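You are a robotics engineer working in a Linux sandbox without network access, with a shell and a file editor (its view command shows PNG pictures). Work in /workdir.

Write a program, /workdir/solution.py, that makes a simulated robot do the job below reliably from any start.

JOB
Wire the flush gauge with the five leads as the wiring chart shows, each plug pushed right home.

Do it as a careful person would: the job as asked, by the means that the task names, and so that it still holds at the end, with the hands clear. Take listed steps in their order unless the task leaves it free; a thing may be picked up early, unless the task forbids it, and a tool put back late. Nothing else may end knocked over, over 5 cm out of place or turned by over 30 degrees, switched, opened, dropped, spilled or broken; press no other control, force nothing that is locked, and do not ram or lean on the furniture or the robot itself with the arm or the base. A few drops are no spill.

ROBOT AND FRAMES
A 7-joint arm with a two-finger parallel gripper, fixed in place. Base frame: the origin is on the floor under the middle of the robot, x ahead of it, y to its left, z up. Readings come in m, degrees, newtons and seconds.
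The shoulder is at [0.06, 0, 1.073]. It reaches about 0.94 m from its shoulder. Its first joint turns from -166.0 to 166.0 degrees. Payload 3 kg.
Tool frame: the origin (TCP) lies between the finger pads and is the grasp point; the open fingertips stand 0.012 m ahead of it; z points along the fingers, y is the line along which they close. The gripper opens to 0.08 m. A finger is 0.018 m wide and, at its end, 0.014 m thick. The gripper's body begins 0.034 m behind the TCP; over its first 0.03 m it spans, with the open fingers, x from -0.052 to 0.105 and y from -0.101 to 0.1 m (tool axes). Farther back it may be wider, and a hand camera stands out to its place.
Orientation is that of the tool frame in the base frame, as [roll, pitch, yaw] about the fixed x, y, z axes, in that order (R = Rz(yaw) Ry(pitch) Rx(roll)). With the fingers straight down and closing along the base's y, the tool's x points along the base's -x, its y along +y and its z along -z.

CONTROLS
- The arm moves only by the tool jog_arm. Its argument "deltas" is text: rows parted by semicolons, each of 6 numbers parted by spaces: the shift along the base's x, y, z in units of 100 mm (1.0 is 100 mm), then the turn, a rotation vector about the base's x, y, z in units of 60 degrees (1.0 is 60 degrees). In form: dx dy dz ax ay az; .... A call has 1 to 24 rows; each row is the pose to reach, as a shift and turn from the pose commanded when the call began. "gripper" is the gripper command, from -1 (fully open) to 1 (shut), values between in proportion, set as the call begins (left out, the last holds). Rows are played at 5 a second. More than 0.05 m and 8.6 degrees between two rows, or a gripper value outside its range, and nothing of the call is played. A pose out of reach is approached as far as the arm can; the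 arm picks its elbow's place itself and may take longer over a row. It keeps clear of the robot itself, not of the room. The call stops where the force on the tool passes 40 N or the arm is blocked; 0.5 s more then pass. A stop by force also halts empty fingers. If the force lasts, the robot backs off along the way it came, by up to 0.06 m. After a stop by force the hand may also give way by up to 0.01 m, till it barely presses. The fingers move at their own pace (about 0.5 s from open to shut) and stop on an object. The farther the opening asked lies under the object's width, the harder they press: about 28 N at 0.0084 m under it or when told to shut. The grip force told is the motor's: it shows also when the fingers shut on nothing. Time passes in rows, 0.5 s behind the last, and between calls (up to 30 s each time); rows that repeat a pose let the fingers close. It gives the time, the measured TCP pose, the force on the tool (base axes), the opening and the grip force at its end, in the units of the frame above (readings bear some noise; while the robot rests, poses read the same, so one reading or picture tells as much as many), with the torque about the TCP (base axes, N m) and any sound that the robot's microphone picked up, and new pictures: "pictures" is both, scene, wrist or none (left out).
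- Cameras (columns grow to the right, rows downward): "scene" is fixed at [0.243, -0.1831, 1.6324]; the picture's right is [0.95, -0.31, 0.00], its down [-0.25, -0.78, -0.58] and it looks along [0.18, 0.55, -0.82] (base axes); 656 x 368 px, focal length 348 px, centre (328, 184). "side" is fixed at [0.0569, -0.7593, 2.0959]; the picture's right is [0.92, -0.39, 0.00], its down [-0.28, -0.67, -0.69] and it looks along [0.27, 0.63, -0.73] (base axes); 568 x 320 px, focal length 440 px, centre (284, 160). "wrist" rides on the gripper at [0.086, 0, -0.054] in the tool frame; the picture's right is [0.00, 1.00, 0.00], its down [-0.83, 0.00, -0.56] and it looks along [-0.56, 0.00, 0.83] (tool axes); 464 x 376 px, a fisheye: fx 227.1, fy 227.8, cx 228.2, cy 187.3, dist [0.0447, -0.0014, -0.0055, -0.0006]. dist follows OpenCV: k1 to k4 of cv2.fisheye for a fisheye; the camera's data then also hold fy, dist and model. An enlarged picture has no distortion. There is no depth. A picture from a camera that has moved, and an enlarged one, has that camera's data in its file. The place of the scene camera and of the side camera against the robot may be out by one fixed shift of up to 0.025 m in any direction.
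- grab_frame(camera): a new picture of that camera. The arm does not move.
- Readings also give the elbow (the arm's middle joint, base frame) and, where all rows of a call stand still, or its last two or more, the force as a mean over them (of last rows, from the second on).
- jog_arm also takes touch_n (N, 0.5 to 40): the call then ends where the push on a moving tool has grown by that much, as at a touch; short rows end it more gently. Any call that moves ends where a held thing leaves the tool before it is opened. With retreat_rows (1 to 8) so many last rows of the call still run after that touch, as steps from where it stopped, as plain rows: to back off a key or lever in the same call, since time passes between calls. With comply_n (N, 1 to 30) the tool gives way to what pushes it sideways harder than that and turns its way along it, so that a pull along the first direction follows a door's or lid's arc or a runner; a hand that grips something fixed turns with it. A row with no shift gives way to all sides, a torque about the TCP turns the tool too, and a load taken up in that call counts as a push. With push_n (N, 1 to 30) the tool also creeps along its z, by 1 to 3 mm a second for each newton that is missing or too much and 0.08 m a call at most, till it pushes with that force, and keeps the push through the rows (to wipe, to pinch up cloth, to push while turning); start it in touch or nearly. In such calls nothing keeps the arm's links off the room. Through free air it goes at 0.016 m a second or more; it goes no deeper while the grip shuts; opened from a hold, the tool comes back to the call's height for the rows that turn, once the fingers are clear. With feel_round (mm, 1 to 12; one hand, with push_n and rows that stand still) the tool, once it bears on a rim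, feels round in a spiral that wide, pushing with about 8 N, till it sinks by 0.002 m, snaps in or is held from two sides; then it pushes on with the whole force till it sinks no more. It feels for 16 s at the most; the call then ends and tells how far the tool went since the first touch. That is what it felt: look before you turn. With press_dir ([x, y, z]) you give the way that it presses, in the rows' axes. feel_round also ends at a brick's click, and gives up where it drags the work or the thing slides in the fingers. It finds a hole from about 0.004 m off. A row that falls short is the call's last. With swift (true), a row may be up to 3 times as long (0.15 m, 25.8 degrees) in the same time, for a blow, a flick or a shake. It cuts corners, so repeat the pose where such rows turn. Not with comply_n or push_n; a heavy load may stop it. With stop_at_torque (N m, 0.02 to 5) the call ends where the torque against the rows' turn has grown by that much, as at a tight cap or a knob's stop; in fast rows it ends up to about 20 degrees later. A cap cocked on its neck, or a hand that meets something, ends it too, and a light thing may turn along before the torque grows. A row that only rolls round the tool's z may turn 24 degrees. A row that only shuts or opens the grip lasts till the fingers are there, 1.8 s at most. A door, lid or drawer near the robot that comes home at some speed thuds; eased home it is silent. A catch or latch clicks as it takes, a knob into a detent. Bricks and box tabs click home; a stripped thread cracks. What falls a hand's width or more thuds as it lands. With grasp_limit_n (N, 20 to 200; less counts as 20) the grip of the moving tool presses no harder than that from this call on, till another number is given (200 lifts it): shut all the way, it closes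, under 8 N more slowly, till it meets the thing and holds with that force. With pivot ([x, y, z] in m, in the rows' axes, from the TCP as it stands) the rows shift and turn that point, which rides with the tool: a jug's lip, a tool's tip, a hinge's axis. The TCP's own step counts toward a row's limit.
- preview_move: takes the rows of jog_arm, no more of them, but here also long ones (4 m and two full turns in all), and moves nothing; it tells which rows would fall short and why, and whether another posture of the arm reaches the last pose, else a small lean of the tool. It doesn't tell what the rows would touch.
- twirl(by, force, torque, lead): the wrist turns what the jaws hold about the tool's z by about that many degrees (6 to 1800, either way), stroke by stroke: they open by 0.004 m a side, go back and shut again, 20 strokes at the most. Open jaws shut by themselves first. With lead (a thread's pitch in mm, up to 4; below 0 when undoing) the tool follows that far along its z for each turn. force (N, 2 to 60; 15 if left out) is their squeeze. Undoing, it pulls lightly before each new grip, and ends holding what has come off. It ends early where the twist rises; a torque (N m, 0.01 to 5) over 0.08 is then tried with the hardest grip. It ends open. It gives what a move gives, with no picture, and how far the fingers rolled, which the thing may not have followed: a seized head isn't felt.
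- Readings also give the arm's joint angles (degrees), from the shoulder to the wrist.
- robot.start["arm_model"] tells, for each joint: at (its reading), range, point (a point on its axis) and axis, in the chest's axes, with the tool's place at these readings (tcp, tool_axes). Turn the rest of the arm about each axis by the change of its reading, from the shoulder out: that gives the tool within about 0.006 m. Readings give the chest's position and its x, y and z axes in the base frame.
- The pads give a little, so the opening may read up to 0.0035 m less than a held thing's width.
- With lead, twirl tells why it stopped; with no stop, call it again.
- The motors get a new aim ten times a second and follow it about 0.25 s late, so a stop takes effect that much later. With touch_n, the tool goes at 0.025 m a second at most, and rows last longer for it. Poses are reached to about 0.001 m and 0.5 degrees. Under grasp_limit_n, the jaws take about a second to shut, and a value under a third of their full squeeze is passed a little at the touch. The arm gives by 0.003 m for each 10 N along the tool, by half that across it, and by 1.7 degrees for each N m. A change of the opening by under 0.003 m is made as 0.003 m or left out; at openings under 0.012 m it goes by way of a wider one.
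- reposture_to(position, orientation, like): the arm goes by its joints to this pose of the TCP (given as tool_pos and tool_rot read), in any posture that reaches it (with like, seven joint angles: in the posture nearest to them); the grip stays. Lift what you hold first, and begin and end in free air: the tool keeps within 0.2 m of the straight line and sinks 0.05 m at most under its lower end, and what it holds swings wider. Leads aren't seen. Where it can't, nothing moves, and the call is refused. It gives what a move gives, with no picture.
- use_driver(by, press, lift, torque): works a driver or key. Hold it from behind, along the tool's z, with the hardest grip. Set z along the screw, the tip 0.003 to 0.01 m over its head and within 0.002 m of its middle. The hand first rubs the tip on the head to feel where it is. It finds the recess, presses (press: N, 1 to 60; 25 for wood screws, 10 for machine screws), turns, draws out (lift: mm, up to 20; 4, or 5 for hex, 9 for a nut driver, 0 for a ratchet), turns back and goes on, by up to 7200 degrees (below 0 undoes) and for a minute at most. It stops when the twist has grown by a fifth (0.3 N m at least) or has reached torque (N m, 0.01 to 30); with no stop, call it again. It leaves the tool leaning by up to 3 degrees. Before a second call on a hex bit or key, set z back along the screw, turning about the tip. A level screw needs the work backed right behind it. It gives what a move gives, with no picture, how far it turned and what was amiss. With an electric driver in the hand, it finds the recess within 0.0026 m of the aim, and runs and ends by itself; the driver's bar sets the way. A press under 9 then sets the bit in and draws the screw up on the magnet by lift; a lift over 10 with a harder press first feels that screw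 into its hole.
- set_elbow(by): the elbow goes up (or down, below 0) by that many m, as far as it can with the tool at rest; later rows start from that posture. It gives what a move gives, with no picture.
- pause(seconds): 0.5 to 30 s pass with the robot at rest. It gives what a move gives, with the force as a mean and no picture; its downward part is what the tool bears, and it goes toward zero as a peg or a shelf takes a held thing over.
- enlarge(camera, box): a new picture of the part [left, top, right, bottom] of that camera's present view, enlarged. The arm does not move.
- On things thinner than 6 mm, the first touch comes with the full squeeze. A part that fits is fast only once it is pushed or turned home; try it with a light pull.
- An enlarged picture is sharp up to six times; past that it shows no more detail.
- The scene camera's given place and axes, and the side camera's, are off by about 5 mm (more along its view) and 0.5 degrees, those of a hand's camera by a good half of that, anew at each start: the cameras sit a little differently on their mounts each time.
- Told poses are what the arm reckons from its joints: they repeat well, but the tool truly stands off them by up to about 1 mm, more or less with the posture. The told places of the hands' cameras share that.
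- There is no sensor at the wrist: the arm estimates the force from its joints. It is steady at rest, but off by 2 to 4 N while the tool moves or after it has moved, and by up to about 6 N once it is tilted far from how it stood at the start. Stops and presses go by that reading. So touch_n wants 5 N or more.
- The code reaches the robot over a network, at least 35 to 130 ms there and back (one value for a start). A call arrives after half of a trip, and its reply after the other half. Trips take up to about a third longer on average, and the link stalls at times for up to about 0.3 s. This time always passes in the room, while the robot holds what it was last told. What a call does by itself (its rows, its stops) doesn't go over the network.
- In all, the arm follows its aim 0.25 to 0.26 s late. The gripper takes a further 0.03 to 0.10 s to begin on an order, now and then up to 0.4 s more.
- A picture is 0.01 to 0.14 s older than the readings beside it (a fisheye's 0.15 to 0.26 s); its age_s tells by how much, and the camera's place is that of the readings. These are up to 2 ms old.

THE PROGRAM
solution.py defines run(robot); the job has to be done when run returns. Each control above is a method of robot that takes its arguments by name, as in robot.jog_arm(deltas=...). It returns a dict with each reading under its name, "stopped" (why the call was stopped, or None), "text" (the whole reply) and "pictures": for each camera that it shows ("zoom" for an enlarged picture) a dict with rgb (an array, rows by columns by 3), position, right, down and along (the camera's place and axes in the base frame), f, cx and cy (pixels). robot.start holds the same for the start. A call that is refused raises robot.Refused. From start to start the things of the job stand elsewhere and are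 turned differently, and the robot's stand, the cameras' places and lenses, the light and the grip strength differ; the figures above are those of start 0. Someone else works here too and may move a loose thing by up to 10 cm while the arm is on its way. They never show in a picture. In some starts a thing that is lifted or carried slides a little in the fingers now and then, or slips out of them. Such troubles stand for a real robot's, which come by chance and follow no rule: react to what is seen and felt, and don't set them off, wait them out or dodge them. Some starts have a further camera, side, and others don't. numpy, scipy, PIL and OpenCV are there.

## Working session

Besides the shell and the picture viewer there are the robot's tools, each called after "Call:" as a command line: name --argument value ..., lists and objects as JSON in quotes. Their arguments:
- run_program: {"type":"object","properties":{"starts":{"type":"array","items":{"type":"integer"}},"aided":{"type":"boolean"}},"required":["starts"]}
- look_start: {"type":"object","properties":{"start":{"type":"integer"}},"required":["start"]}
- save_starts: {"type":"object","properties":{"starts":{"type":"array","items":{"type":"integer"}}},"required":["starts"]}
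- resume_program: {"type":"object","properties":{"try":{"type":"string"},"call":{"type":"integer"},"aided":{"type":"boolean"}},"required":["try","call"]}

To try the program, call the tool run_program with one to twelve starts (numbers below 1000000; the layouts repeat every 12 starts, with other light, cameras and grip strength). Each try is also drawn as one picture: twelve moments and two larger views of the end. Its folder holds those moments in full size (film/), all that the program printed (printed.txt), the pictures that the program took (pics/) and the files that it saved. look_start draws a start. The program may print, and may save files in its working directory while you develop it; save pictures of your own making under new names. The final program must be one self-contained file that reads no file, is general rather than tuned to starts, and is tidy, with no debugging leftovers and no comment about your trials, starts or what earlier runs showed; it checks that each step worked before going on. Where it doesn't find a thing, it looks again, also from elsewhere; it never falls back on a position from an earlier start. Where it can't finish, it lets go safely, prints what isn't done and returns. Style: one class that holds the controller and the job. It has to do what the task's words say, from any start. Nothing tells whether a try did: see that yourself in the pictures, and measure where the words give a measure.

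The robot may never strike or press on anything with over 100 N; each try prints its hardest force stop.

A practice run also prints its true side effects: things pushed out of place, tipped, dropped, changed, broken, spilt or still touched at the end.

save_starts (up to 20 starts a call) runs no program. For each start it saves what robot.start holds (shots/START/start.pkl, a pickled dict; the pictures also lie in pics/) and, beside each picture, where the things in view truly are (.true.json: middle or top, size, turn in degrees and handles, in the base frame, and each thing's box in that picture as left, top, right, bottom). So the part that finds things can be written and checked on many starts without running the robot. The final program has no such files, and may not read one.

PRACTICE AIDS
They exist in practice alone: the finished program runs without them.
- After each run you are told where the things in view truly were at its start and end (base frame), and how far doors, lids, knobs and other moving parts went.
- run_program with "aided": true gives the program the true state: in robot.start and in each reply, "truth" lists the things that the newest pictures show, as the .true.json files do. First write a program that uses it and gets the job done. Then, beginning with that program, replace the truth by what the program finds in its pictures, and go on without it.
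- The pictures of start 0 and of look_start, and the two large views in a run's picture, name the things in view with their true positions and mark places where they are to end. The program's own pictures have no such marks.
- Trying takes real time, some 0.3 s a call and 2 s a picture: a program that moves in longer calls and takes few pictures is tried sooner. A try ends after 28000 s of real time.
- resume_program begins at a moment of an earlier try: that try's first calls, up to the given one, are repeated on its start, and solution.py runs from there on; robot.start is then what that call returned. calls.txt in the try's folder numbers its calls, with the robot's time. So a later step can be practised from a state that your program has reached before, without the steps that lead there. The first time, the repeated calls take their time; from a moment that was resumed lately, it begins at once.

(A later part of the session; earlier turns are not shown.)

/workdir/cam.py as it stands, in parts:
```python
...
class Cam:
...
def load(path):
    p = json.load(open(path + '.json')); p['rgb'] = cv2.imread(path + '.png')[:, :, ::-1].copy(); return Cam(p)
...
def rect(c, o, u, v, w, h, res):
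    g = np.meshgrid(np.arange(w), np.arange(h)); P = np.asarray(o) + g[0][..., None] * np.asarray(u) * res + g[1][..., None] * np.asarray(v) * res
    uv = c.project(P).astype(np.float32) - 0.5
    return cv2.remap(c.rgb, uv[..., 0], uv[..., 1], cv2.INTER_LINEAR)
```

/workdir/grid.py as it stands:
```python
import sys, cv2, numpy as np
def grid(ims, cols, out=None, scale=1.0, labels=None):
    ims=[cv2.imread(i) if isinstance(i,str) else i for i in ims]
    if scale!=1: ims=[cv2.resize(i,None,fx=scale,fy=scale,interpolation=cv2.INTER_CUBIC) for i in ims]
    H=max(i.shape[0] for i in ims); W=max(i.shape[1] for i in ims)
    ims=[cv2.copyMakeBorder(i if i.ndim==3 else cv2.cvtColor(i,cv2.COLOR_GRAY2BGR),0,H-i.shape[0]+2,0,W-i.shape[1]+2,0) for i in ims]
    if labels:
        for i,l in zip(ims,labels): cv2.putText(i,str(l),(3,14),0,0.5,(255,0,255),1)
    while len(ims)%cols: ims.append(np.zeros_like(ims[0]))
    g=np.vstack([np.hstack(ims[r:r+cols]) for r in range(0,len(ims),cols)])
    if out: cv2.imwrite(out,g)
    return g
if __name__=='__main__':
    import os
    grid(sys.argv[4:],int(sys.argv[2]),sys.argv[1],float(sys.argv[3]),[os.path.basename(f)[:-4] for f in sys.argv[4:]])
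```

```bash
cd /workdir; cat > base.py <<'E'
import numpy as np, pickle, cv2
from scipy.spatial.transform import Rotation as Rot

def tool_R(yaw=0.0, tilt=0.0):
    """yaw: heading of the look direction (deg), tilt: fingers lean forward (deg)"""
    R0 = np.diag([-1.0, 1.0, -1.0])
    return Rot.from_euler('z', yaw, degrees=True).as_matrix() @ Rot.from_euler('y', -tilt, degrees=True).as_matrix() @ R0
def hd(h): return np.array([np.cos(np.radians(h)), np.sin(np.radians(h)), 0])

class Arm:
    def __init__(s, robot):
        s.r = robot; s.last = robot.start
        s.sync(robot.start)
    def sync(s, rep):
        s.p = np.array(rep['tool_pos'], float)
        s.R = Rot.from_euler('xyz', rep['tool_rot'], degrees=True).as_matrix()
    def note(s, rep, tag):
        s.last = rep
        extra = [l for l in rep['text'].split('\n') if l.split(':')[0] not in ('clock','tool_pos','tool_rot','wrist_force','torque','gripper_width','gripper_force','joint angles','elbow','chest position','chest axes') and not l.startswith('joints allow')]
        print(tag, 't', rep['clock'], rep['tool_pos'], rep['tool_rot'], 'F', rep['wrist_force'], 'w', rep['gripper_width'], rep['gripper_force'], 'q', [int(q) for q in rep['joint angles']], extra)
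    def move(s, p, R=None, step=0.04, pictures='none', hold=0, **kw):
        p = np.array(p, float); R = s.R if R is None else R
        while True:
            d = p - s.p; rv = Rot.from_matrix(R @ s.R.T).as_rotvec(degrees=True)
            n = max(1, int(np.ceil(max(np.linalg.norm(d) / step, np.linalg.norm(rv) / 8.0))))
            m = min(n, 24 - hold)
            rows = [np.r_[d * k / n * 10, rv * k / n / 60] for k in range(1, m + 1)]
            rows += [rows[-1]] * (hold if m == n else 0)
            rep = s.r.jog_arm(deltas='; '.join(' '.join('%.5f' % v for v in r) for r in rows), pictures=pictures if m == n else 'none', **kw)
            s.note(rep, 'move')
            if rep['stopped'] or 'out of reach' in rep['text']:
                s.sync(rep)
                return rep
            s.p = s.p + d * m / n; s.R = Rot.from_rotvec(rv * m / n, degrees=True).as_matrix() @ s.R
            if m == n: return rep
    def grip(s, v, n=3, **kw):
        r = s.r.jog_arm(deltas='; '.join(['0 0 0 0 0 0']*n), gripper=v, pictures='none', **kw); s.note(r, 'grip'); return r
E
cat base.py cam.py > solution.py; cat >> solution.py <<'E'

def run(robot):
    a = Arm(robot)
    th = 20
    def zoom(box):
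        return robot.enlarge(camera='wrist', box=box)
    a.move([0.37, 0.2, 0.90], tool_R(0, 0), gripper=0.2)
    c = np.array([0.327, 0.13, 0.747]); h = -90
    g = c - hd(h)*0.003; g[2] = 0.7553
    a.move(g + [0, 0, 0.05], tool_R(h, th), hold=2, pictures='wrist')
    a.move(g, hold=2, step=0.01, pictures='wrist')
    zoom([178, 190, 278, 290])
    a.grip(1, 5)
    robot.grab_frame(camera='wrist'); zoom([178, 190, 278, 290])
    a.move(g + [0, 0, 0.06], hold=2, step=0.01, pictures='both')
    zoom([178, 190, 278, 290])
    s = np.array([0.5538, 0.4934, 0.7884])
    a.move([0.46, 0.4934, 0.83], tool_R(0, th), step=0.03, hold=2, pictures='both')
    zoom([178, 190, 278, 290])
    a.move(s + [-0.045, 0, 0.0083], hold=2, pictures='both')
    zoom([178, 190, 278, 290])
    r = a.move(s + [-0.015, 0, 0.0083], step=0.002, touch_n=6, pictures='both'); print(r['text'])
    zoom([178, 190, 278, 290])
E
```

```text
(no output)
```

Call:
run_program --starts '[0]' --aided true

```text
start 0: the program ran to its end; ended at 22 s after 15 calls; force stops 0; side effects: fg yellow lead b is still touched; picture: runs/005_start0/film.png
truly, at the start (base frame, m): red lead middle [0.256, 0.347, 0.743]; red plug middle [0.265, 0.643, 0.747], turned -2.0 degrees; red plug middle [0.246, 0.052, 0.747], turned 178.0 degrees; yellow lead middle [0.323, 0.425, 0.743]; yellow plug middle [0.321, 0.721, 0.747], turned 1.0 degrees; yellow plug middle [0.327, 0.13, 0.747], turned -180.0 degrees; green lead middle [0.491, 0.25, 0.743]; green plug middle [0.536, 0.54, 0.747], turned -9.0 degrees; green plug middle [0.451, -0.038, 0.747], turned -179.0 degrees; blue lead middle [0.459, 0.246, 0.743]; blue plug middle [0.448, 0.538, 0.747], turned -3.0 degrees; blue plug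 middle [0.512, -0.042, 0.747], turned -176.0 degrees; black lead middle [0.489, 0.352, 0.743]; black plug middle [0.53, 0.645, 0.746], turned -7.0 degrees; black plug middle [0.423, 0.066, 0.746], turned 162.0 degrees
truly, at the end (base frame, m): red lead middle [0.255, 0.348, 0.743]; red plug middle [0.265, 0.643, 0.748], turned -2.0 degrees; red plug middle [0.245, 0.052, 0.748], turned 178.0 degrees; yellow lead middle [0.334, 0.582, 0.751]; yellow plug middle [0.527, 0.494, 0.789], turned -90.0 degrees; green lead middle [0.491, 0.25, 0.743]; green plug middle [0.536, 0.54, 0.747], turned -9.0 degrees; green plug middle [0.451, -0.038, 0.747], turned -179.0 degrees; blue lead middle [0.459, 0.246, 0.743]; blue plug middle [0.448, 0.538, 0.747], turned -3.0 degrees; blue plug middle [0.512, -0.042, 0.747], turned -176.0 degrees; black lead middle [0.489, 0.352, 0.743]; black plug middle [0.53, 0.645, 0.746], turned -7.0 degrees; black plug middle [0.423, 0.066, 0.746], turned 162.0 degrees; wiring chart middle [0.861, 0.437, 0.946], turned -86.0 degrees
move t 2.4 [0.3705, 0.1998, 0.8997] [179.9, -0.1, 180.0] F [0.0, 1.0, -0.3] w 0.0325 0.1 q [51, -12, -20, 161, -8, 30, 38] []
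move t 8.1 [0.3272, 0.1334, 0.8057] [179.7, 20.0, 90.0] F [1.3, 1.6, 0.4] w 0.0325 0.0 q [-46, -53, 106, 160, 65, 45, 84] ['mean force: [1.18, 1.53, 0.37]']
move t 10.3 [0.3269, 0.1331, 0.755] [179.7, 19.9, 90.0] F [0.3, 0.0, 1.7] w 0.0325 0.1 q [-56, -55, 119, 156, 74, 40, 81] ['mean force: [0.34, 0.18, 1.59]']
grip t 12.1 [0.3268, 0.1331, 0.755] [179.7, 19.9, 90.0] F [0.2, -0.1, 1.6] w 0.0139 28.4 q [-56, -55, 119, 156, 74, 40, 81] ['mean force: [0.27, -0.01, 1.54]']
move t 14.5 [0.3268, 0.1327, 0.8153] [179.7, 20.0, 90.0] F [0.9, 1.0, -1.3] w 0.0139 28.0 q [-44, -52, 103, 161, 62, 46, 85] ['mean force: [0.61, 0.91, -1.16]']
move t 18.1 [0.4605, 0.4937, 0.8303] [179.9, 20.0, 179.9] F [0.5, 0.8, -0.9] w 0.0139 27.4 q [-71, -54, 124, 113, 50, 30, 26] ['mean force: [0.43, 1.12, -0.82]']
move t 19.6 [0.5089, 0.4936, 0.7966] [179.9, 20.0, 179.8] F [0.4, 0.1, 1.3] w 0.0139 28.1 q [-81, -59, 129, 104, 52, 30, 23] ['mean force: [0.48, 0.45, 1.05]']
move t 22.3 [0.5235, 0.4936, 0.7967] [179.9, 20.0, 179.8] F [-1.7, 0.9, 0.3] w 0.0139 27.9 q [-83, -60, 129, 102, 52, 30, 22] ["stopped in row 10: the force on the tool changed by as much as was asked; the commanded pose now lies on the row's line, as far along as the tool got"]
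clock: 22.3
tool_pos: [0.5235, 0.4936, 0.7967]
tool_rot: [179.9, 20.0, 179.8]
wrist_force: [-1.7, 0.9, 0.3]
torque: [-0.15, -0.07, -0.1]
gripper_width: 0.0139
gripper_force: 27.9
joint angles: [-83.1, -60.9, 129.0, 102.7, 52.7, 30.9, 22.6]
elbow: [0.0879, 0.307, 1.1812]
joints allow a turn about the tool's z of: [100.0, -270.0]
chest position: [-0.0002, -0.0, 1.0731]
chest axes: [[1.0, 0.0, 0.0], [0.0, 1.0, 0.0], [0.0, 0.0, 1.0]]
stopped in row 10: the force on the tool changed by as much as was asked; the commanded pose now lies on the row's line, as far along as the tool got
```

```bash
cd /workdir/runs/005_start0/pics; ls *.png | tr '\n' ' '; python3 /workdir/grid.py /workdir/v/a.png 4 0.9 $(ls *wrist.png | tail -n +2) $(ls *scene.png | tail -1);  python3 /workdir/grid.py /workdir/v/b.png 3 1.0 *zoom.png
```

```text
000_scene.png 000_side.png 000_wrist.png 002_wrist.png 004_wrist.png 005_zoom.png 007_wrist.png 008_zoom.png 009_scene.png 009_wrist.png 010_zoom.png 011_scene.png 011_wrist.png 012_zoom.png 013_scene.png 013_wrist.png 014_zoom.png 015_scene.png 015_wrist.png 016_zoom.png 
```

View /workdir/v/a.png

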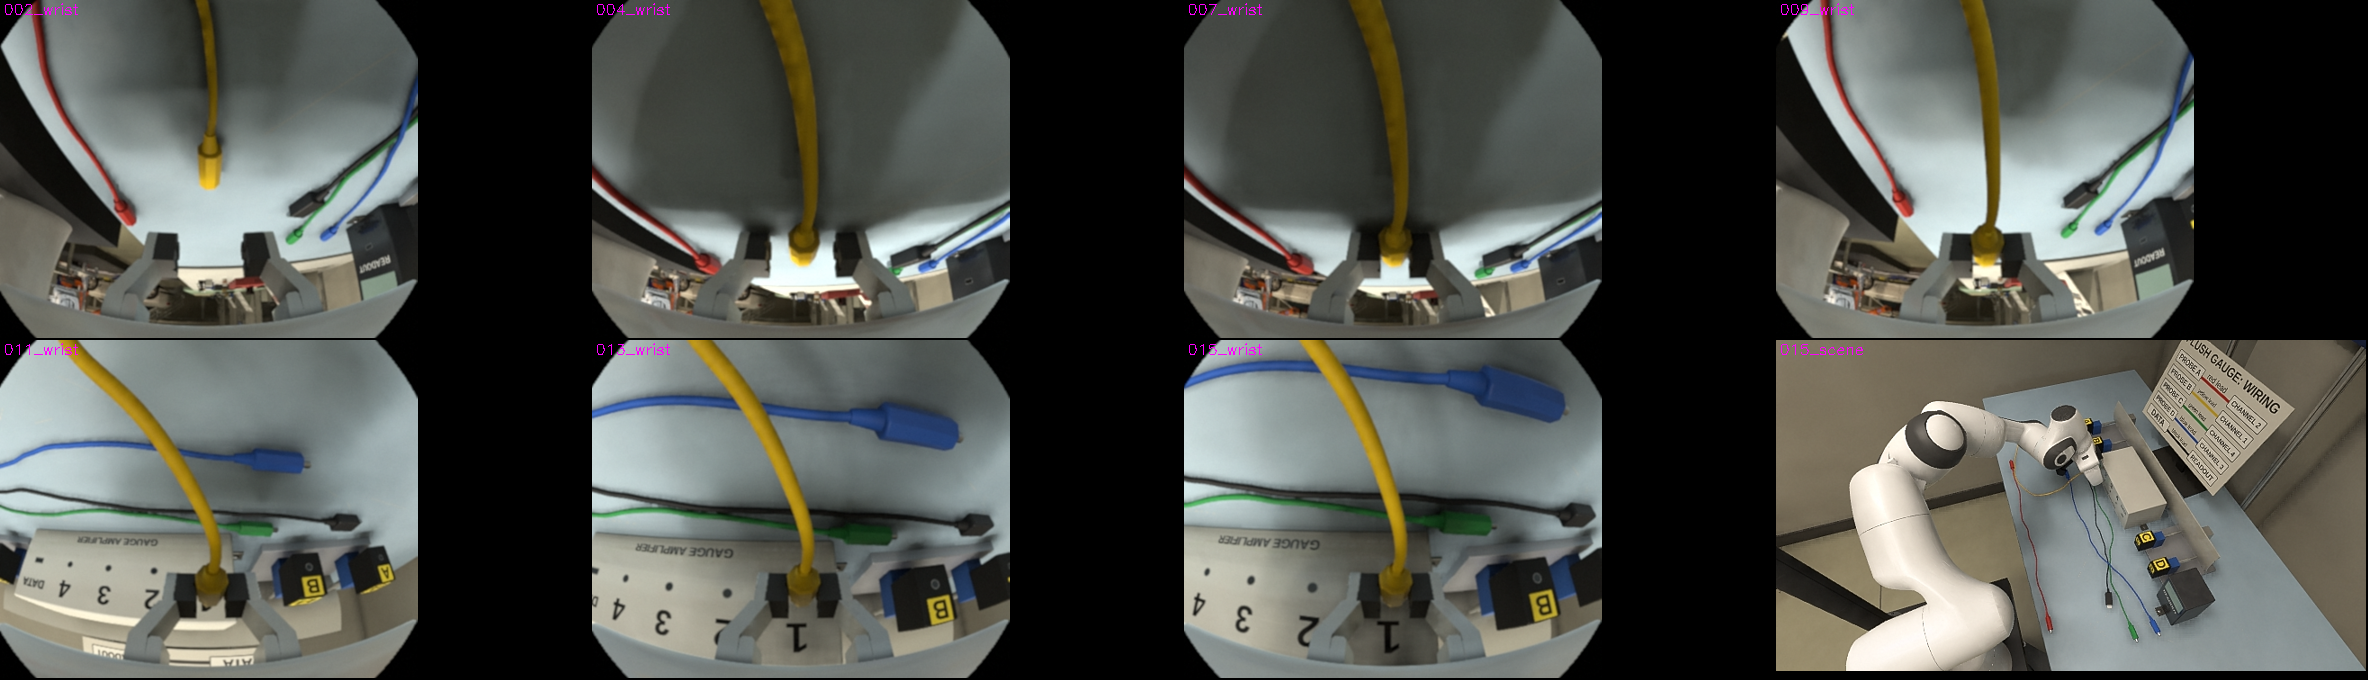

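View /workdir/v/b.png

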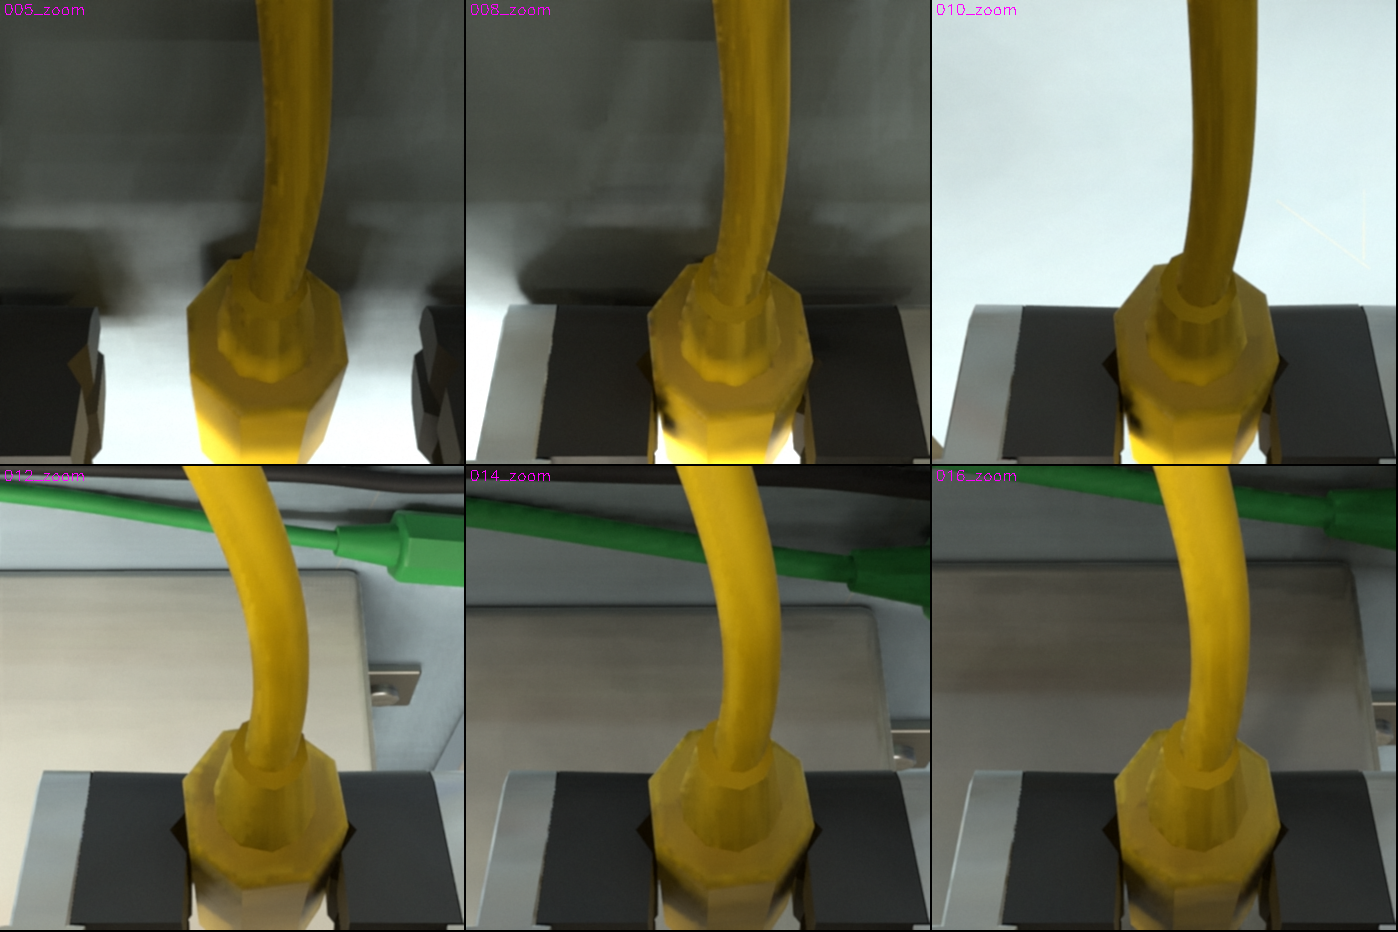

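```bash
cd /workdir; cat runs/005_start0/calls.txt | tail -5; cat base.py cam.py > solution.py; cat >> solution.py <<'E'

def run(robot):
    a = Arm(robot)
    def zoom(box):
        return robot.enlarge(camera='wrist', box=box)
    zoom([188, 235, 268, 315])
    p = a.p.copy()
    for k in range(1, 17):
        r = a.move(p + [0.001*k, 0, 0], hold=3)
        if r['wrist_force'][0] < -25: break
    zoom([188, 235, 268, 315])
    a.grip(0.4)
    a.move(a.p + [-0.01, 0, 0.05], hold=2, pictures='both')
E
```

```text
11 18.2 s enlarge
12 19.6 s jog_arm
13 19.7 s enlarge
14 22.3 s jog_arm
15 22.4 s enlarge
```

Call:
resume_program --try "005_start0" --call 15 --aided true

```text
start 0: the program ran to its end; ended at 40 s after 14 calls; force stops 0; side effects: none; picture: runs/006_start0/film.png
truly, at the start (base frame, m): red lead middle [0.256, 0.347, 0.743]; red plug middle [0.265, 0.643, 0.747], turned -2.0 degrees; red plug middle [0.246, 0.052, 0.747], turned 178.0 degrees; yellow lead middle [0.323, 0.425, 0.743]; yellow plug middle [0.321, 0.721, 0.747], turned 1.0 degrees; yellow plug middle [0.327, 0.13, 0.747], turned -180.0 degrees; green lead middle [0.491, 0.25, 0.743]; green plug middle [0.536, 0.54, 0.747], turned -9.0 degrees; green plug middle [0.451, -0.038, 0.747], turned -179.0 degrees; blue lead middle [0.459, 0.246, 0.743]; blue plug middle [0.448, 0.538, 0.747], turned -3.0 degrees; blue plug middle [0.512, -0.042, 0.747], turned -176.0 degrees; black lead middle [0.489, 0.352, 0.743]; black plug middle [0.53, 0.645, 0.746], turned -7.0 degrees; black plug middle [0.423, 0.066, 0.746], turned 162.0 degrees
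truly, at the end (base frame, m): red lead middle [0.255, 0.348, 0.743]; red plug middle [0.265, 0.643, 0.748], turned -2.0 degrees; red plug middle [0.245, 0.052, 0.748], turned 178.0 degrees; yellow lead middle [0.335, 0.576, 0.743]; yellow plug middle [0.528, 0.487, 0.752], turned -72.0 degrees; green lead middle [0.491, 0.251, 0.743]; green plug middle [0.537, 0.54, 0.748], turned -7.0 degrees; green plug middle [0.45, -0.038, 0.748], turned -179.0 degrees; blue lead middle [0.459, 0.246, 0.743]; blue plug middle [0.449, 0.538, 0.748], turned -3.0 degrees; blue plug middle [0.512, -0.042, 0.747], turned -176.0 degrees; black lead middle [0.489, 0.352, 0.743]; black plug middle [0.53, 0.645, 0.746], turned -7.0 degrees; black plug middle [0.423, 0.066, 0.746], turned 162.0 degrees; wiring chart middle [0.861, 0.437, 0.946], turned -86.0 degrees
move t 23.8 [0.5236, 0.4937, 0.7965] [179.9, 19.9, 179.9] F [-3.6, 0.8, 0.6] w 0.0139 27.9 q [-83, -60, 129, 102, 52, 31, 22] ['mean force: [-3.56, 0.76, 0.57]']
move t 25.2 [0.5237, 0.4937, 0.7965] [179.9, 19.9, 179.9] F [-5.9, 0.8, 0.6] w 0.0139 27.5 q [-83, -60, 129, 102, 52, 31, 22] ['mean force: [-5.86, 0.72, 0.95]']
move t 26.6 [0.5237, 0.494, 0.7964] [-180.0, 19.8, 179.9] F [-9.3, -0.7, 1.3] w 0.0139 28.5 q [-83, -61, 129, 102, 52, 31, 22] ['mean force: [-9.32, -0.8, 1.31]']
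move t 27.9 [0.5237, 0.494, 0.7965] [-180.0, 19.8, 179.9] F [-11.8, -1.4, 1.9] w 0.0139 28.0 q [-83, -61, 129, 102, 52, 31, 22] ['mean force: [-11.88, -1.5, 1.91]']
move t 29.3 [0.5237, 0.494, 0.7965] [-180.0, 19.7, 179.9] F [-14.1, -1.4, 2.4] w 0.0139 27.4 q [-83, -61, 129, 102, 52, 31, 22] ['mean force: [-14.1, -1.57, 2.28]']
move t 30.7 [0.5237, 0.494, 0.7965] [-180.0, 19.7, 179.9] F [-16.2, -1.7, 2.6] w 0.0139 28.4 q [-83, -60, 129, 102, 52, 31, 22] ['mean force: [-16.4, -1.63, 2.68]']
move t 32.1 [0.5238, 0.4942, 0.7965] [-179.9, 19.6, 179.9] F [-20.1, -3.7, 3.1] w 0.0139 28.1 q [-83, -61, 129, 102, 52, 31, 22] ['mean force: [-20.24, -3.73, 3.31]']
move t 33.4 [0.5238, 0.4942, 0.7964] [-179.9, 19.5, 179.9] F [-22.5, -4.1, 3.7] w 0.0139 27.4 q [-83, -61, 129, 102, 52, 31, 22] ['mean force: [-22.52, -3.99, 3.61]']
move t 34.8 [0.524, 0.4942, 0.7963] [-179.9, 19.5, 179.9] F [-24.8, -4.0, 3.8] w 0.014 28.1 q [-83, -61, 129, 102, 52, 31, 22] ['mean force: [-24.66, -4.11, 3.82]']
move t 36.2 [0.5242, 0.4943, 0.7959] [-179.9, 19.4, 179.9] F [-26.4, -4.1, 3.7] w 0.0139 27.7 q [-83, -61, 129, 102, 52, 31, 22] ['mean force: [-26.26, -4.23, 3.56]']
grip t 38.2 [0.5243, 0.4942, 0.7957] [-179.9, 19.4, 179.9] F [-0.8, 0.9, -0.3] w 0.0239 0.1 q [-83, -61, 129, 102, 52, 31, 22] ['mean force: [-0.88, 0.81, -0.2]']
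move t 39.5 [0.5234, 0.4932, 0.8463] [-180.0, 20.0, -180.0] F [1.2, 0.7, 0.2] w 0.0239 0.1 q [-79, -56, 124, 104, 49, 34, 23] ['mean force: [0.94, 0.2, -0.04]']
```

```bash
cd /workdir; cat base.py cam.py > solution.py; cat >> solution.py <<'E'

def run(robot):
    a = Arm(robot)
    a.note = lambda *x: None
    out = []
    def keep(tag, r):
        out.append((tag, {k: v for k, v in r.items()}))
    keep('over', a.move([0.42, 0.30, 1.10], tool_R(0, 0), hold=2, pictures='wrist'))
    keep('overR', a.move([0.46, 0.05, 1.00], tool_R(0, 0), hold=2, pictures='wrist'))
    keep('overM', a.move([0.46, 0.30, 1.00], tool_R(0, 0), hold=2, pictures='wrist'))
    keep('f80', robot.enlarge(camera='wrist', box=[98, 160, 358, 376]))
    a.grip(0.25)
    keep('f30', robot.enlarge(camera='wrist', box=[168, 220, 288, 340]))
    a.grip(-1)
    keep('overL', a.move([0.46, 0.55, 1.00], tool_R(0, 0), hold=2, pictures='wrist'))
    keep('chart', a.move([0.55, 0.35, 1.15], tool_R(0, 40), hold=2, pictures='wrist'))
    keep('chartz', robot.enlarge(camera='wrist', box=[98, 20, 358, 280]))
    pickle.dump(out, open('out.pkl', 'wb'))
E
```

```text
(no output)
```

Call:
run_program --starts '[0,1,2,3,4,5,6,7,8,9,10,11]' --aided true

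```text
start 0: the program ran to its end; ended at 15 s after 10 calls; force stops 0; side effects: none; picture: runs/007_start0/film.png
truly, at the start (base frame, m): red lead middle [0.256, 0.347, 0.743]; red plug middle [0.265, 0.643, 0.747], turned -2.0 degrees; red plug middle [0.246, 0.052, 0.747], turned 178.0 degrees; yellow lead middle [0.323, 0.425, 0.743]; yellow plug middle [0.321, 0.721, 0.747], turned 1.0 degrees; yellow plug middle [0.327, 0.13, 0.747], turned -180.0 degrees; green lead middle [0.491, 0.25, 0.743]; green plug middle [0.536, 0.54, 0.747], turned -9.0 degrees; green plug middle [0.451, -0.038, 0.747], turned -179.0 degrees; blue lead middle [0.459, 0.246, 0.743]; blue plug middle [0.448, 0.538, 0.747], turned -3.0 degrees; blue plug middle [0.512, -0.042, 0.747], turned -176.0 degrees; black lead middle [0.489, 0.352, 0.743]; black plug middle [0.53, 0.645, 0.746], turned -7.0 degrees; black plug middle [0.423, 0.066, 0.746], turned 162.0 degrees
truly, at the end (base frame, m): red lead middle [0.256, 0.347, 0.743]; red plug middle [0.265, 0.643, 0.747], turned -2.0 degrees; red plug middle [0.246, 0.052, 0.747], turned 178.0 degrees; yellow lead middle [0.323, 0.425, 0.743]; yellow plug middle [0.321, 0.721, 0.747], turned 1.0 degrees; yellow plug middle [0.327, 0.13, 0.747], turned -180.0 degrees; green lead middle [0.491, 0.25, 0.743]; green plug middle [0.536, 0.54, 0.747], turned -9.0 degrees; green plug middle [0.451, -0.038, 0.747], turned -179.0 degrees; blue lead middle [0.459, 0.246, 0.743]; blue plug middle [0.448, 0.538, 0.747], turned -3.0 degrees; blue plug middle [0.512, -0.042, 0.747], turned -176.0 degrees; black lead middle [0.489, 0.352, 0.743]; black plug middle [0.53, 0.645, 0.746], turned -7.0 degrees; black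 plug middle [0.423, 0.066, 0.746], turned 162.0 degrees; wiring chart middle [0.861, 0.437, 0.946], turned -86.0 degrees

start 1: the program ran to its end; ended at 14 s after 10 calls; force stops 0; side effects: none; picture: runs/007_start1/film.png
truly, at the start (base frame, m): red lead middle [0.32, 0.344, 0.743]; red plug middle [0.355, 0.637, 0.747], turned -5.0 degrees; red plug middle [0.304, 0.05, 0.747], turned 174.0 degrees; yellow lead middle [0.344, 0.413, 0.743]; yellow plug middle [0.304, 0.705, 0.747], turned 7.0 degrees; yellow plug middle [0.387, 0.121, 0.747], turned -172.0 degrees; green lead middle [0.426, 0.363, 0.743]; green plug middle [0.41, 0.659, 0.747], turned 3.0 degrees; green plug middle [0.444, 0.068, 0.747], turned -177.0 degrees; blue lead middle [0.497, 0.193, 0.743]; blue plug middle [0.468, 0.488, 0.747], turned 6.0 degrees; blue plug middle [0.526, -0.101, 0.747], turned -174.0 degrees; black lead middle [0.556, 0.346, 0.743]; black plug middle [0.578, 0.641, 0.746], turned -4.0 degrees; black plug middle [0.534, 0.051, 0.746], turned 176.0 degrees; wiring chart middle [0.895, 0.329, 0.946], turned -90.0 degrees
truly, at the end (base frame, m): red lead middle [0.32, 0.344, 0.743]; red plug middle [0.355, 0.637, 0.747], turned -5.0 degrees; red plug middle [0.304, 0.05, 0.747], turned 174.0 degrees; yellow lead middle [0.344, 0.413, 0.743]; yellow plug middle [0.304, 0.705, 0.747], turned 7.0 degrees; yellow plug middle [0.387, 0.121, 0.747], turned -172.0 degrees; green lead middle [0.426, 0.363, 0.743]; green plug middle [0.41, 0.659, 0.747], turned 3.0 degrees; green plug middle [0.444, 0.068, 0.747], turned -177.0 degrees; blue lead middle [0.497, 0.193, 0.743]; blue plug middle [0.468, 0.488, 0.747], turned 6.0 degrees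; blue plug middle [0.526, -0.101, 0.747], turned -174.0 degrees; black lead middle [0.556, 0.346, 0.743]; black plug middle [0.578, 0.641, 0.746], turned -4.0 degrees; black plug middle [0.534, 0.051, 0.746], turned 176.0 degrees; wiring chart middle [0.895, 0.329, 0.946], turned -90.0 degrees

start 2: the program ran to its end; ended at 15 s after 10 calls; force stops 0; side effects: none; picture: runs/007_start2/film.png
truly, at the start (base frame, m): red lead middle [0.318, 0.478, 0.743]; red plug middle [0.319, 0.774, 0.747], turned 0.0 degrees; red plug middle [0.317, 0.182, 0.747], turned 180.0 degrees; yellow lead middle [0.358, 0.279, 0.743]; yellow plug middle [0.358, 0.575, 0.747], turned 0.0 degrees; yellow plug middle [0.36, -0.017, 0.747], turned -180.0 degrees; green lead middle [0.467, 0.26, 0.743]; green plug middle [0.425, 0.552, 0.747], turned 8.0 degrees; green plug middle [0.511, -0.033, 0.747], turned -172.0 degrees; blue lead middle [0.558, 0.356, 0.743]; blue plug middle [0.574, 0.651, 0.747], turned -3.0 degrees; blue plug middle [0.543, 0.06, 0.748], turned 177.0 degrees; black lead middle [0.541, 0.183, 0.743]; black plug middle [0.499, 0.476, 0.746], turned 8.0 degrees; black plug middle [0.581, -0.109, 0.746], turned -172.0 degrees
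truly, at the end (base frame, m): red lead middle [0.318, 0.478, 0.743]; red plug middle [0.319, 0.774, 0.747], turned 0.0 degrees; red plug middle [0.317, 0.182, 0.747], turned 180.0 degrees; yellow lead middle [0.358, 0.279, 0.743]; yellow plug middle [0.358, 0.575, 0.747], turned 0.0 degrees; yellow plug middle [0.36, -0.017, 0.747], turned -180.0 degrees; green lead middle [0.467, 0.26, 0.743]; green plug middle [0.425, 0.552, 0.747], turned 8.0 degrees; green plug middle [0.511, -0.033, 0.747], turned -172.0 degrees; blue lead middle [0.558, 0.356, 0.743]; blue plug middle [0.574, 0.651, 0.747], turned -3.0 degrees; blue plug middle [0.543, 0.06, 0.748], turned 177.0 degrees; black lead middle [0.541, 0.183, 0.743]; black plug middle [0.499, 0.476, 0.746], turned 8.0 degrees; black plug middle [0.581, -0.109, 0.746], turned -172.0 degrees; wiring chart middle [0.917, 0.388, 0.946], turned -91.0 degrees

start 3: the program ran to its end; ended at 14 s after 10 calls; force stops 0; side effects: none; picture: runs/007_start3/film.png
truly, at the start (base frame, m): red lead middle [0.361, 0.194, 0.743]; red plug middle [0.358, 0.49, 0.747], turned 1.0 degrees; red plug middle [0.364, -0.101, 0.747], turned -180.0 degrees; yellow lead middle [0.456, 0.277, 0.743]; yellow plug middle [0.424, 0.568, 0.747], turned 6.0 degrees; yellow plug middle [0.491, -0.008, 0.747], turned -156.0 degrees; green lead middle [0.477, 0.121, 0.743]; green plug middle [0.466, 0.414, 0.748], turned -2.0 degrees; green plug middle [0.487, -0.172, 0.747], turned -175.0 degrees; blue lead middle [0.558, 0.206, 0.743]; blue plug middle [0.578, 0.501, 0.747], turned -4.0 degrees; blue plug middle [0.538, -0.09, 0.747], turned 176.0 degrees; black lead middle [0.589, 0.082, 0.743]; black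 plug middle [0.593, 0.377, 0.746], turned -1.0 degrees; black plug middle [0.584, -0.214, 0.746], turned 179.0 degrees
truly, at the end (base frame, m): red lead middle [0.361, 0.194, 0.743]; red plug middle [0.358, 0.49, 0.747], turned 1.0 degrees; red plug middle [0.364, -0.101, 0.747], turned -180.0 degrees; yellow lead middle [0.456, 0.277, 0.743]; yellow plug middle [0.424, 0.568, 0.747], turned 6.0 degrees; yellow plug middle [0.491, -0.008, 0.747], turned -156.0 degrees; green lead middle [0.477, 0.121, 0.743]; green plug middle [0.466, 0.414, 0.748], turned -2.0 degrees; green plug middle [0.487, -0.172, 0.747], turned -175.0 degrees; blue lead middle [0.558, 0.206, 0.743]; blue plug middle [0.578, 0.501, 0.747], turned -4.0 degrees; blue plug middle [0.538, -0.09, 0.747], turned 176.0 degrees; black lead middle [0.589, 0.082, 0.743]; black plug middle [0.593, 0.377, 0.746], turned -1.0 degrees; black plug middle [0.584, -0.214, 0.746], turned 179.0 degrees

start 4: the program ran to its end; ended at 16 s after 10 calls; force stops 0; side effects: none; picture: runs/007_start4/film.png
truly, at the start (base frame, m): red lead middle [0.338, 0.403, 0.743]; red plug middle [0.291, 0.695, 0.747], turned 10.0 degrees; red plug middle [0.384, 0.111, 0.747], turned -174.0 degrees; yellow lead middle [0.444, 0.424, 0.743]; yellow plug middle [0.398, 0.716, 0.747], turned 10.0 degrees; yellow plug middle [0.5, 0.133, 0.747], turned -173.0 degrees; green lead middle [0.356, 0.143, 0.743]; green plug middle [0.385, 0.438, 0.747], turned -4.0 degrees; green plug middle [0.337, -0.152, 0.747], turned 175.0 degrees; blue lead middle [0.4, 0.285, 0.743]; blue plug middle [0.403, 0.58, 0.747], turned -1.0 degrees; blue plug middle [0.396, -0.011, 0.747], turned 179.0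 degrees; black lead middle [0.483, 0.354, 0.743]; black plug middle [0.514, 0.645, 0.746], turned -3.0 degrees; black plug middle [0.443, 0.063, 0.746], turned 173.0 degrees
truly, at the end (base frame, m): red lead middle [0.338, 0.403, 0.743]; red plug middle [0.291, 0.695, 0.747], turned 10.0 degrees; red plug middle [0.384, 0.111, 0.747], turned -174.0 degrees; yellow lead middle [0.444, 0.424, 0.743]; yellow plug middle [0.398, 0.716, 0.747], turned 10.0 degrees; yellow plug middle [0.5, 0.133, 0.747], turned -173.0 degrees; green lead middle [0.356, 0.143, 0.743]; green plug middle [0.385, 0.438, 0.747], turned -4.0 degrees; green plug middle [0.337, -0.152, 0.747], turned 175.0 degrees; blue lead middle [0.4, 0.285, 0.743]; blue plug middle [0.403, 0.58, 0.747], turned -1.0 degrees; blue plug middle [0.396, -0.011, 0.747], turned 179.0 degrees; black lead middle [0.483, 0.354, 0.743]; black plug middle [0.514, 0.645, 0.746], turned -3.0 degrees; black plug middle [0.443, 0.063, 0.746], turned 173.0 degrees; wiring chart middle [0.864, 0.33, 0.946], turned -90.0 degrees

start 5: the program ran to its end; ended at 16 s after 10 calls; force stops 0; side effects: none; picture: runs/007_start5/film.png
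truly, at the start (base frame, m): red lead middle [0.349, 0.278, 0.743]; red plug middle [0.337, 0.573, 0.747], turned 2.0 degrees; red plug middle [0.36, -0.018, 0.747], turned -178.0 degrees; yellow lead middle [0.395, 0.495, 0.743]; yellow plug middle [0.397, 0.791, 0.747], turned 0.0 degrees; yellow plug middle [0.395, 0.2, 0.747], turned 180.0 degrees; green lead middle [0.487, 0.194, 0.743]; green plug middle [0.564, 0.469, 0.747], turned -33.0 degrees; green plug middle [0.441, -0.095, 0.747], turned 168.0 degrees; blue lead middle [0.528, 0.294, 0.743]; blue plug middle [0.51, 0.583, 0.747], turned -12.0 degrees; blue plug middle [0.555, 0.0, 0.747], turned -175.0 degrees; black lead middle [0.48, 0.375, 0.743]; black plug middle [0.47, 0.67, 0.746], turned 2.0 degrees; black plug middle [0.49, 0.08, 0.747], turned -178.0 degrees
truly, at the end (base frame, m): red lead middle [0.349, 0.278, 0.743]; red plug middle [0.337, 0.573, 0.747], turned 2.0 degrees; red plug middle [0.36, -0.018, 0.747], turned -178.0 degrees; yellow lead middle [0.395, 0.495, 0.743]; yellow plug middle [0.397, 0.791, 0.747], turned 0.0 degrees; yellow plug middle [0.395, 0.2, 0.747], turned 180.0 degrees; green lead middle [0.487, 0.194, 0.743]; green plug middle [0.564, 0.469, 0.747], turned -33.0 degrees; green plug middle [0.441, -0.095, 0.747], turned 168.0 degrees; blue lead middle [0.528, 0.294, 0.743]; blue plug middle [0.51, 0.583, 0.747], turned -12.0 degrees; blue plug middle [0.555, 0.0, 0.747], turned -175.0 degrees; black lead middle [0.48, 0.375, 0.743]; black plug middle [0.47, 0.67, 0.746], turned 2.0 degrees; black plug middle [0.49, 0.08, 0.747], turned -178.0 degrees; wiring chart middle [0.901, 0.416, 0.946], turned -91.0 degrees

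start 6: the program ran to its end; ended at 15 s after 10 calls; force stops 0; side effects: none; picture: runs/007_start6/film.png
truly, at the start (base frame, m): red lead middle [0.359, 0.367, 0.743]; red plug middle [0.414, 0.657, 0.747], turned -11.0 degrees; red plug middle [0.305, 0.076, 0.747], turned 169.0 degrees; yellow lead middle [0.356, 0.226, 0.743]; yellow plug middle [0.315, 0.512, 0.747], turned 31.0 degrees; yellow plug middle [0.338, -0.068, 0.747], turned 175.0 degrees; green lead middle [0.408, 0.193, 0.743]; green plug middle [0.425, 0.488, 0.747], turned -3.0 degrees; green plug middle [0.392, -0.102, 0.747], turned 177.0 degrees; blue lead middle [0.573, 0.27, 0.743]; blue plug middle [0.573, 0.566, 0.747], turned 0.0 degrees; blue plug middle [0.573, -0.025, 0.747], turned 180.0 degrees; black lead middle [0.533, 0.163, 0.743]; black plug middle [0.505, 0.455, 0.746], turned 12.0 degrees; black plug middle [0.518, -0.131, 0.746], turned 176.0 degrees
truly, at the end (base frame, m): red lead middle [0.359, 0.367, 0.743]; red plug middle [0.414, 0.657, 0.747], turned -11.0 degrees; red plug middle [0.305, 0.076, 0.747], turned 169.0 degrees; yellow lead middle [0.356, 0.226, 0.743]; yellow plug middle [0.315, 0.512, 0.747], turned 31.0 degrees; yellow plug middle [0.338, -0.068, 0.747], turned 175.0 degrees; green lead middle [0.408, 0.193, 0.743]; green plug middle [0.425, 0.488, 0.747], turned -3.0 degrees; green plug middle [0.392, -0.102, 0.747], turned 177.0 degrees; blue lead middle [0.573, 0.27, 0.743]; blue plug middle [0.573, 0.566, 0.747], turned 0.0 degrees; blue plug middle [0.573, -0.025, 0.747], turned 180.0 degrees; black lead middle [0.533, 0.163, 0.743]; black plug middle [0.505, 0.455, 0.746], turned 12.0 degrees; black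 plug middle [0.518, -0.131, 0.746], turned 176.0 degrees; wiring chart middle [0.91, 0.176, 0.946], turned -90.0 degrees

start 7: the program ran to its end; ended at 16 s after 10 calls; force stops 0; side effects: none; picture: runs/007_start7/film.png
truly, at the start (base frame, m): red lead middle [0.26, 0.288, 0.743]; red plug middle [0.253, 0.584, 0.747], turned 1.0 degrees; red plug middle [0.267, -0.008, 0.747], turned -179.0 degrees; yellow lead middle [0.399, 0.308, 0.743]; yellow plug middle [0.357, 0.601, 0.747], turned 8.0 degrees; yellow plug middle [0.443, 0.016, 0.747], turned -172.0 degrees; green lead middle [0.341, 0.219, 0.743]; green plug middle [0.385, 0.511, 0.748], turned -9.0 degrees; green plug middle [0.303, -0.075, 0.747], turned 173.0 degrees; blue lead middle [0.46, 0.111, 0.743]; blue plug middle [0.438, 0.406, 0.747], turned 4.0 degrees; blue plug middle [0.483, -0.184, 0.747], turned -176.0 degrees; black lead middle [0.499, 0.21, 0.743]; black plug middle [0.474, 0.504, 0.746], turned 5.0 degrees; black plug middle [0.523, -0.085, 0.746], turned -175.0 degrees
truly, at the end (base frame, m): red lead middle [0.26, 0.288, 0.743]; red plug middle [0.253, 0.584, 0.747], turned 1.0 degrees; red plug middle [0.267, -0.008, 0.747], turned -179.0 degrees; yellow lead middle [0.399, 0.308, 0.743]; yellow plug middle [0.357, 0.601, 0.747], turned 8.0 degrees; yellow plug middle [0.443, 0.016, 0.747], turned -172.0 degrees; green lead middle [0.341, 0.219, 0.743]; green plug middle [0.385, 0.511, 0.748], turned -9.0 degrees; green plug middle [0.303, -0.075, 0.747], turned 173.0 degrees; blue lead middle [0.46, 0.111, 0.743]; blue plug middle [0.438, 0.406, 0.747], turned 4.0 degrees; blue plug middle [0.483, -0.184, 0.747], turned -176.0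 degrees; black lead middle [0.499, 0.21, 0.743]; black plug middle [0.474, 0.504, 0.746], turned 5.0 degrees; black plug middle [0.523, -0.085, 0.746], turned -175.0 degrees; wiring chart middle [0.851, 0.269, 0.946], turned -92.0 degrees

start 8: the program ran to its end; ended at 16 s after 10 calls; force stops 0; side effects: none; picture: runs/007_start8/film.png
truly, at the start (base frame, m): red lead middle [0.297, 0.484, 0.743]; red plug middle [0.34, 0.773, 0.747], turned -15.0 degrees; red plug middle [0.259, 0.193, 0.747], turned 169.0 degrees; yellow lead middle [0.312, 0.394, 0.744]; yellow plug middle [0.292, 0.687, 0.747], turned 0.0 degrees; yellow plug middle [0.315, 0.102, 0.747], turned -180.0 degrees; green lead middle [0.376, 0.378, 0.743]; green plug middle [0.386, 0.673, 0.747], turned -2.0 degrees; green plug middle [0.367, 0.082, 0.747], turned 178.0 degrees; blue lead middle [0.428, 0.23, 0.743]; blue plug middle [0.412, 0.525, 0.747], turned 3.0 degrees; blue plug middle [0.445, -0.065, 0.747], turned -177.0 degrees; black lead middle [0.526, 0.263, 0.743]; black plug middle [0.538, 0.558, 0.746], turned -3.0 degrees; black plug middle [0.511, -0.032, 0.746], turned 177.0 degrees
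truly, at the end (base frame, m): red lead middle [0.297, 0.484, 0.743]; red plug middle [0.34, 0.773, 0.747], turned -15.0 degrees; red plug middle [0.259, 0.193, 0.747], turned 169.0 degrees; yellow lead middle [0.312, 0.394, 0.744]; yellow plug middle [0.292, 0.687, 0.747], turned 0.0 degrees; yellow plug middle [0.315, 0.102, 0.747], turned -180.0 degrees; green lead middle [0.376, 0.378, 0.743]; green plug middle [0.386, 0.673, 0.747], turned -2.0 degrees; green plug middle [0.367, 0.082, 0.747], turned 178.0 degrees; blue lead middle [0.428, 0.23, 0.743]; blue plug middle [0.412, 0.525, 0.747], turned 3.0 degrees; blue plug middle [0.445, -0.065, 0.747], turned -177.0 degrees; black lead middle [0.526, 0.263, 0.743]; black plug middle [0.538, 0.558, 0.746], turned -3.0 degrees; black plug middle [0.511, -0.032, 0.746], turned 177.0 degrees; wiring chart middle [0.86, 0.315, 0.946], turned -90.0 degrees

start 9: the program ran to its end; ended at 15 s after 10 calls; force stops 0; side effects: none; picture: runs/007_start9/film.png
truly, at the start (base frame, m): red lead middle [0.282, 0.198, 0.743]; red plug middle [0.29, 0.494, 0.747], turned -2.0 degrees; red plug middle [0.273, -0.098, 0.747], turned 178.0 degrees; yellow lead middle [0.36, 0.348, 0.743]; yellow plug middle [0.39, 0.643, 0.747], turned -6.0 degrees; yellow plug middle [0.333, 0.054, 0.747], turned 174.0 degrees; green lead middle [0.458, 0.275, 0.743]; green plug middle [0.407, 0.565, 0.747], turned 11.0 degrees; green plug middle [0.523, -0.012, 0.747], turned -166.0 degrees; blue lead middle [0.397, 0.182, 0.743]; blue plug middle [0.395, 0.477, 0.747], turned 0.0 degrees; blue plug middle [0.4, -0.114, 0.747], turned -180.0 degrees; black lead middle [0.494, 0.093, 0.742]; black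 plug middle [0.489, 0.387, 0.746], turned 1.0 degrees; black plug middle [0.497, -0.201, 0.746], turned -179.0 degrees
truly, at the end (base frame, m): red lead middle [0.282, 0.198, 0.743]; red plug middle [0.29, 0.494, 0.747], turned -2.0 degrees; red plug middle [0.273, -0.098, 0.747], turned 178.0 degrees; yellow lead middle [0.36, 0.348, 0.743]; yellow plug middle [0.39, 0.643, 0.747], turned -6.0 degrees; yellow plug middle [0.333, 0.054, 0.747], turned 174.0 degrees; green lead middle [0.458, 0.275, 0.743]; green plug middle [0.407, 0.565, 0.747], turned 11.0 degrees; green plug middle [0.523, -0.012, 0.747], turned -166.0 degrees; blue lead middle [0.397, 0.182, 0.743]; blue plug middle [0.395, 0.477, 0.747], turned 0.0 degrees; blue plug middle [0.4, -0.114, 0.747], turned -180.0 degrees; black lead middle [0.494, 0.093, 0.742]; black plug middle [0.489, 0.387, 0.746], turned 1.0 degrees; black plug middle [0.497, -0.201, 0.746], turned -179.0 degrees; wiring chart middle [0.857, 0.317, 0.946], turned -87.0 degrees

start 10: the program ran to its end; ended at 14 s after 10 calls; force stops 0; side effects: none; picture: runs/007_start10/film.png
truly, at the start (base frame, m): red lead middle [0.252, 0.394, 0.743]; red plug middle [0.258, 0.69, 0.747], turned -1.0 degrees; red plug middle [0.246, 0.099, 0.747], turned 179.0 degrees; yellow lead middle [0.452, 0.502, 0.748]; yellow plug middle [0.371, 0.781, 0.747], turned -177.0 degrees; yellow plug middle [0.525, 0.225, 0.747], turned -2.0 degrees; green lead middle [0.448, 0.197, 0.743]; green plug middle [0.48, 0.484, 0.747], turned -23.0 degrees; green plug middle [0.439, -0.098, 0.747], turned 175.0 degrees; blue lead middle [0.47, 0.34, 0.743]; blue plug middle [0.524, 0.629, 0.747], turned -6.0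 degrees; blue plug middle [0.43, 0.049, 0.747], turned 178.0 degrees; black lead middle [0.532, 0.409, 0.743]; black plug middle [0.537, 0.704, 0.746], turned 1.0 degrees; black plug middle [0.525, 0.113, 0.746], turned 179.0 degrees
truly, at the end (base frame, m): red lead middle [0.252, 0.394, 0.743]; red plug middle [0.258, 0.69, 0.747], turned -1.0 degrees; red plug middle [0.246, 0.099, 0.747], turned 179.0 degrees; yellow lead middle [0.452, 0.502, 0.748]; yellow plug middle [0.371, 0.781, 0.747], turned -177.0 degrees; yellow plug middle [0.525, 0.225, 0.747], turned -2.0 degrees; green lead middle [0.448, 0.197, 0.743]; green plug middle [0.48, 0.484, 0.747], turned -23.0 degrees; green plug middle [0.439, -0.098, 0.747], turned 175.0 degrees; blue lead middle [0.47, 0.34, 0.743]; blue plug middle [0.524, 0.629, 0.747], turned -6.0 degrees; blue plug middle [0.43, 0.049, 0.747], turned 178.0 degrees; black lead middle [0.532, 0.409, 0.743]; black plug middle [0.537, 0.704, 0.746], turned 1.0 degrees; black plug middle [0.525, 0.113, 0.746], turned 179.0 degrees; wiring chart middle [0.876, 0.37, 0.946], turned -91.0 degrees

start 11: the program ran to its end; ended at 15 s after 10 calls; force stops 0; side effects: none; picture: runs/007_start11/film.png
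truly, at the start (base frame, m): red lead middle [0.419, 0.375, 0.743]; red plug middle [0.467, 0.665, 0.747], turned -6.0 degrees; red plug middle [0.376, 0.084, 0.747], turned 178.0 degrees; yellow lead middle [0.453, 0.46, 0.744]; yellow plug middle [0.43, 0.745, 0.747], turned -7.0 degrees; yellow plug middle [0.423, 0.179, 0.747], turned 159.0 degrees; green lead middle [0.481, 0.328, 0.743]; green plug middle [0.512, 0.622, 0.747], turned -5.0 degrees; green plug middle [0.451, 0.034, 0.747], turned 174.0 degrees; blue lead middle [0.556, 0.262, 0.744]; blue plug middle [0.463, 0.539, 0.751], turned 29.0 degrees; blue plug middle [0.622, -0.025, 0.747], turned -171.0 degrees; black lead middle [0.572, 0.153, 0.743]; black plug middle [0.618, 0.443, 0.746], turned -7.0 degrees; black plug middle [0.53, -0.136, 0.746], turned 171.0 degrees
truly, at the end (base frame, m): red lead middle [0.419, 0.375, 0.743]; red plug middle [0.467, 0.665, 0.747], turned -6.0 degrees; red plug middle [0.376, 0.084, 0.747], turned 178.0 degrees; yellow lead middle [0.453, 0.46, 0.744]; yellow plug middle [0.43, 0.745, 0.747], turned -7.0 degrees; yellow plug middle [0.423, 0.179, 0.747], turned 159.0 degrees; green lead middle [0.481, 0.328, 0.743]; green plug middle [0.512, 0.622, 0.747], turned -5.0 degrees; green plug middle [0.451, 0.034, 0.747], turned 174.0 degrees; blue lead middle [0.556, 0.262, 0.744]; blue plug middle [0.463, 0.539, 0.751], turned 29.0 degrees; blue plug middle [0.622, -0.025, 0.747], turned -171.0 degrees; black lead middle [0.572, 0.153, 0.743]; black plug middle [0.618, 0.443, 0.746], turned -7.0 degrees; black plug middle [0.53, -0.136, 0.746], turned 171.0 degrees
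```

```bash
cd /workdir; cat > data.py <<'E'
import pickle
def survey(i, run='007'):
    return dict(pickle.load(open(f'runs/{run}_start{i}/out.pkl','rb')))
E
python3 - <<'E'
from cam import *
from grid import grid
from data import survey
ims=[];
for i in range(12):
    s=survey(i); c=Cam(s['over']['pictures']['wrist'])
    im=rect(c,[0.78,0.92,0.745],[0,-1,0],[-1,0,0],625,300,0.002)[:,:,::-1].copy()
    ims.append(im)
grid(ims,3,'v/a.png',labels=range(12))
ims=[]
for i in (0,3,5,8):
    s=survey(i)
    for k in ('f80','f30','chartz'): ims.append(s[k]['pictures']['zoom']['rgb'][:,:,::-1].copy())
grid(ims,6,'v/b.png',0.7)
E
```

```text
(no output)
```

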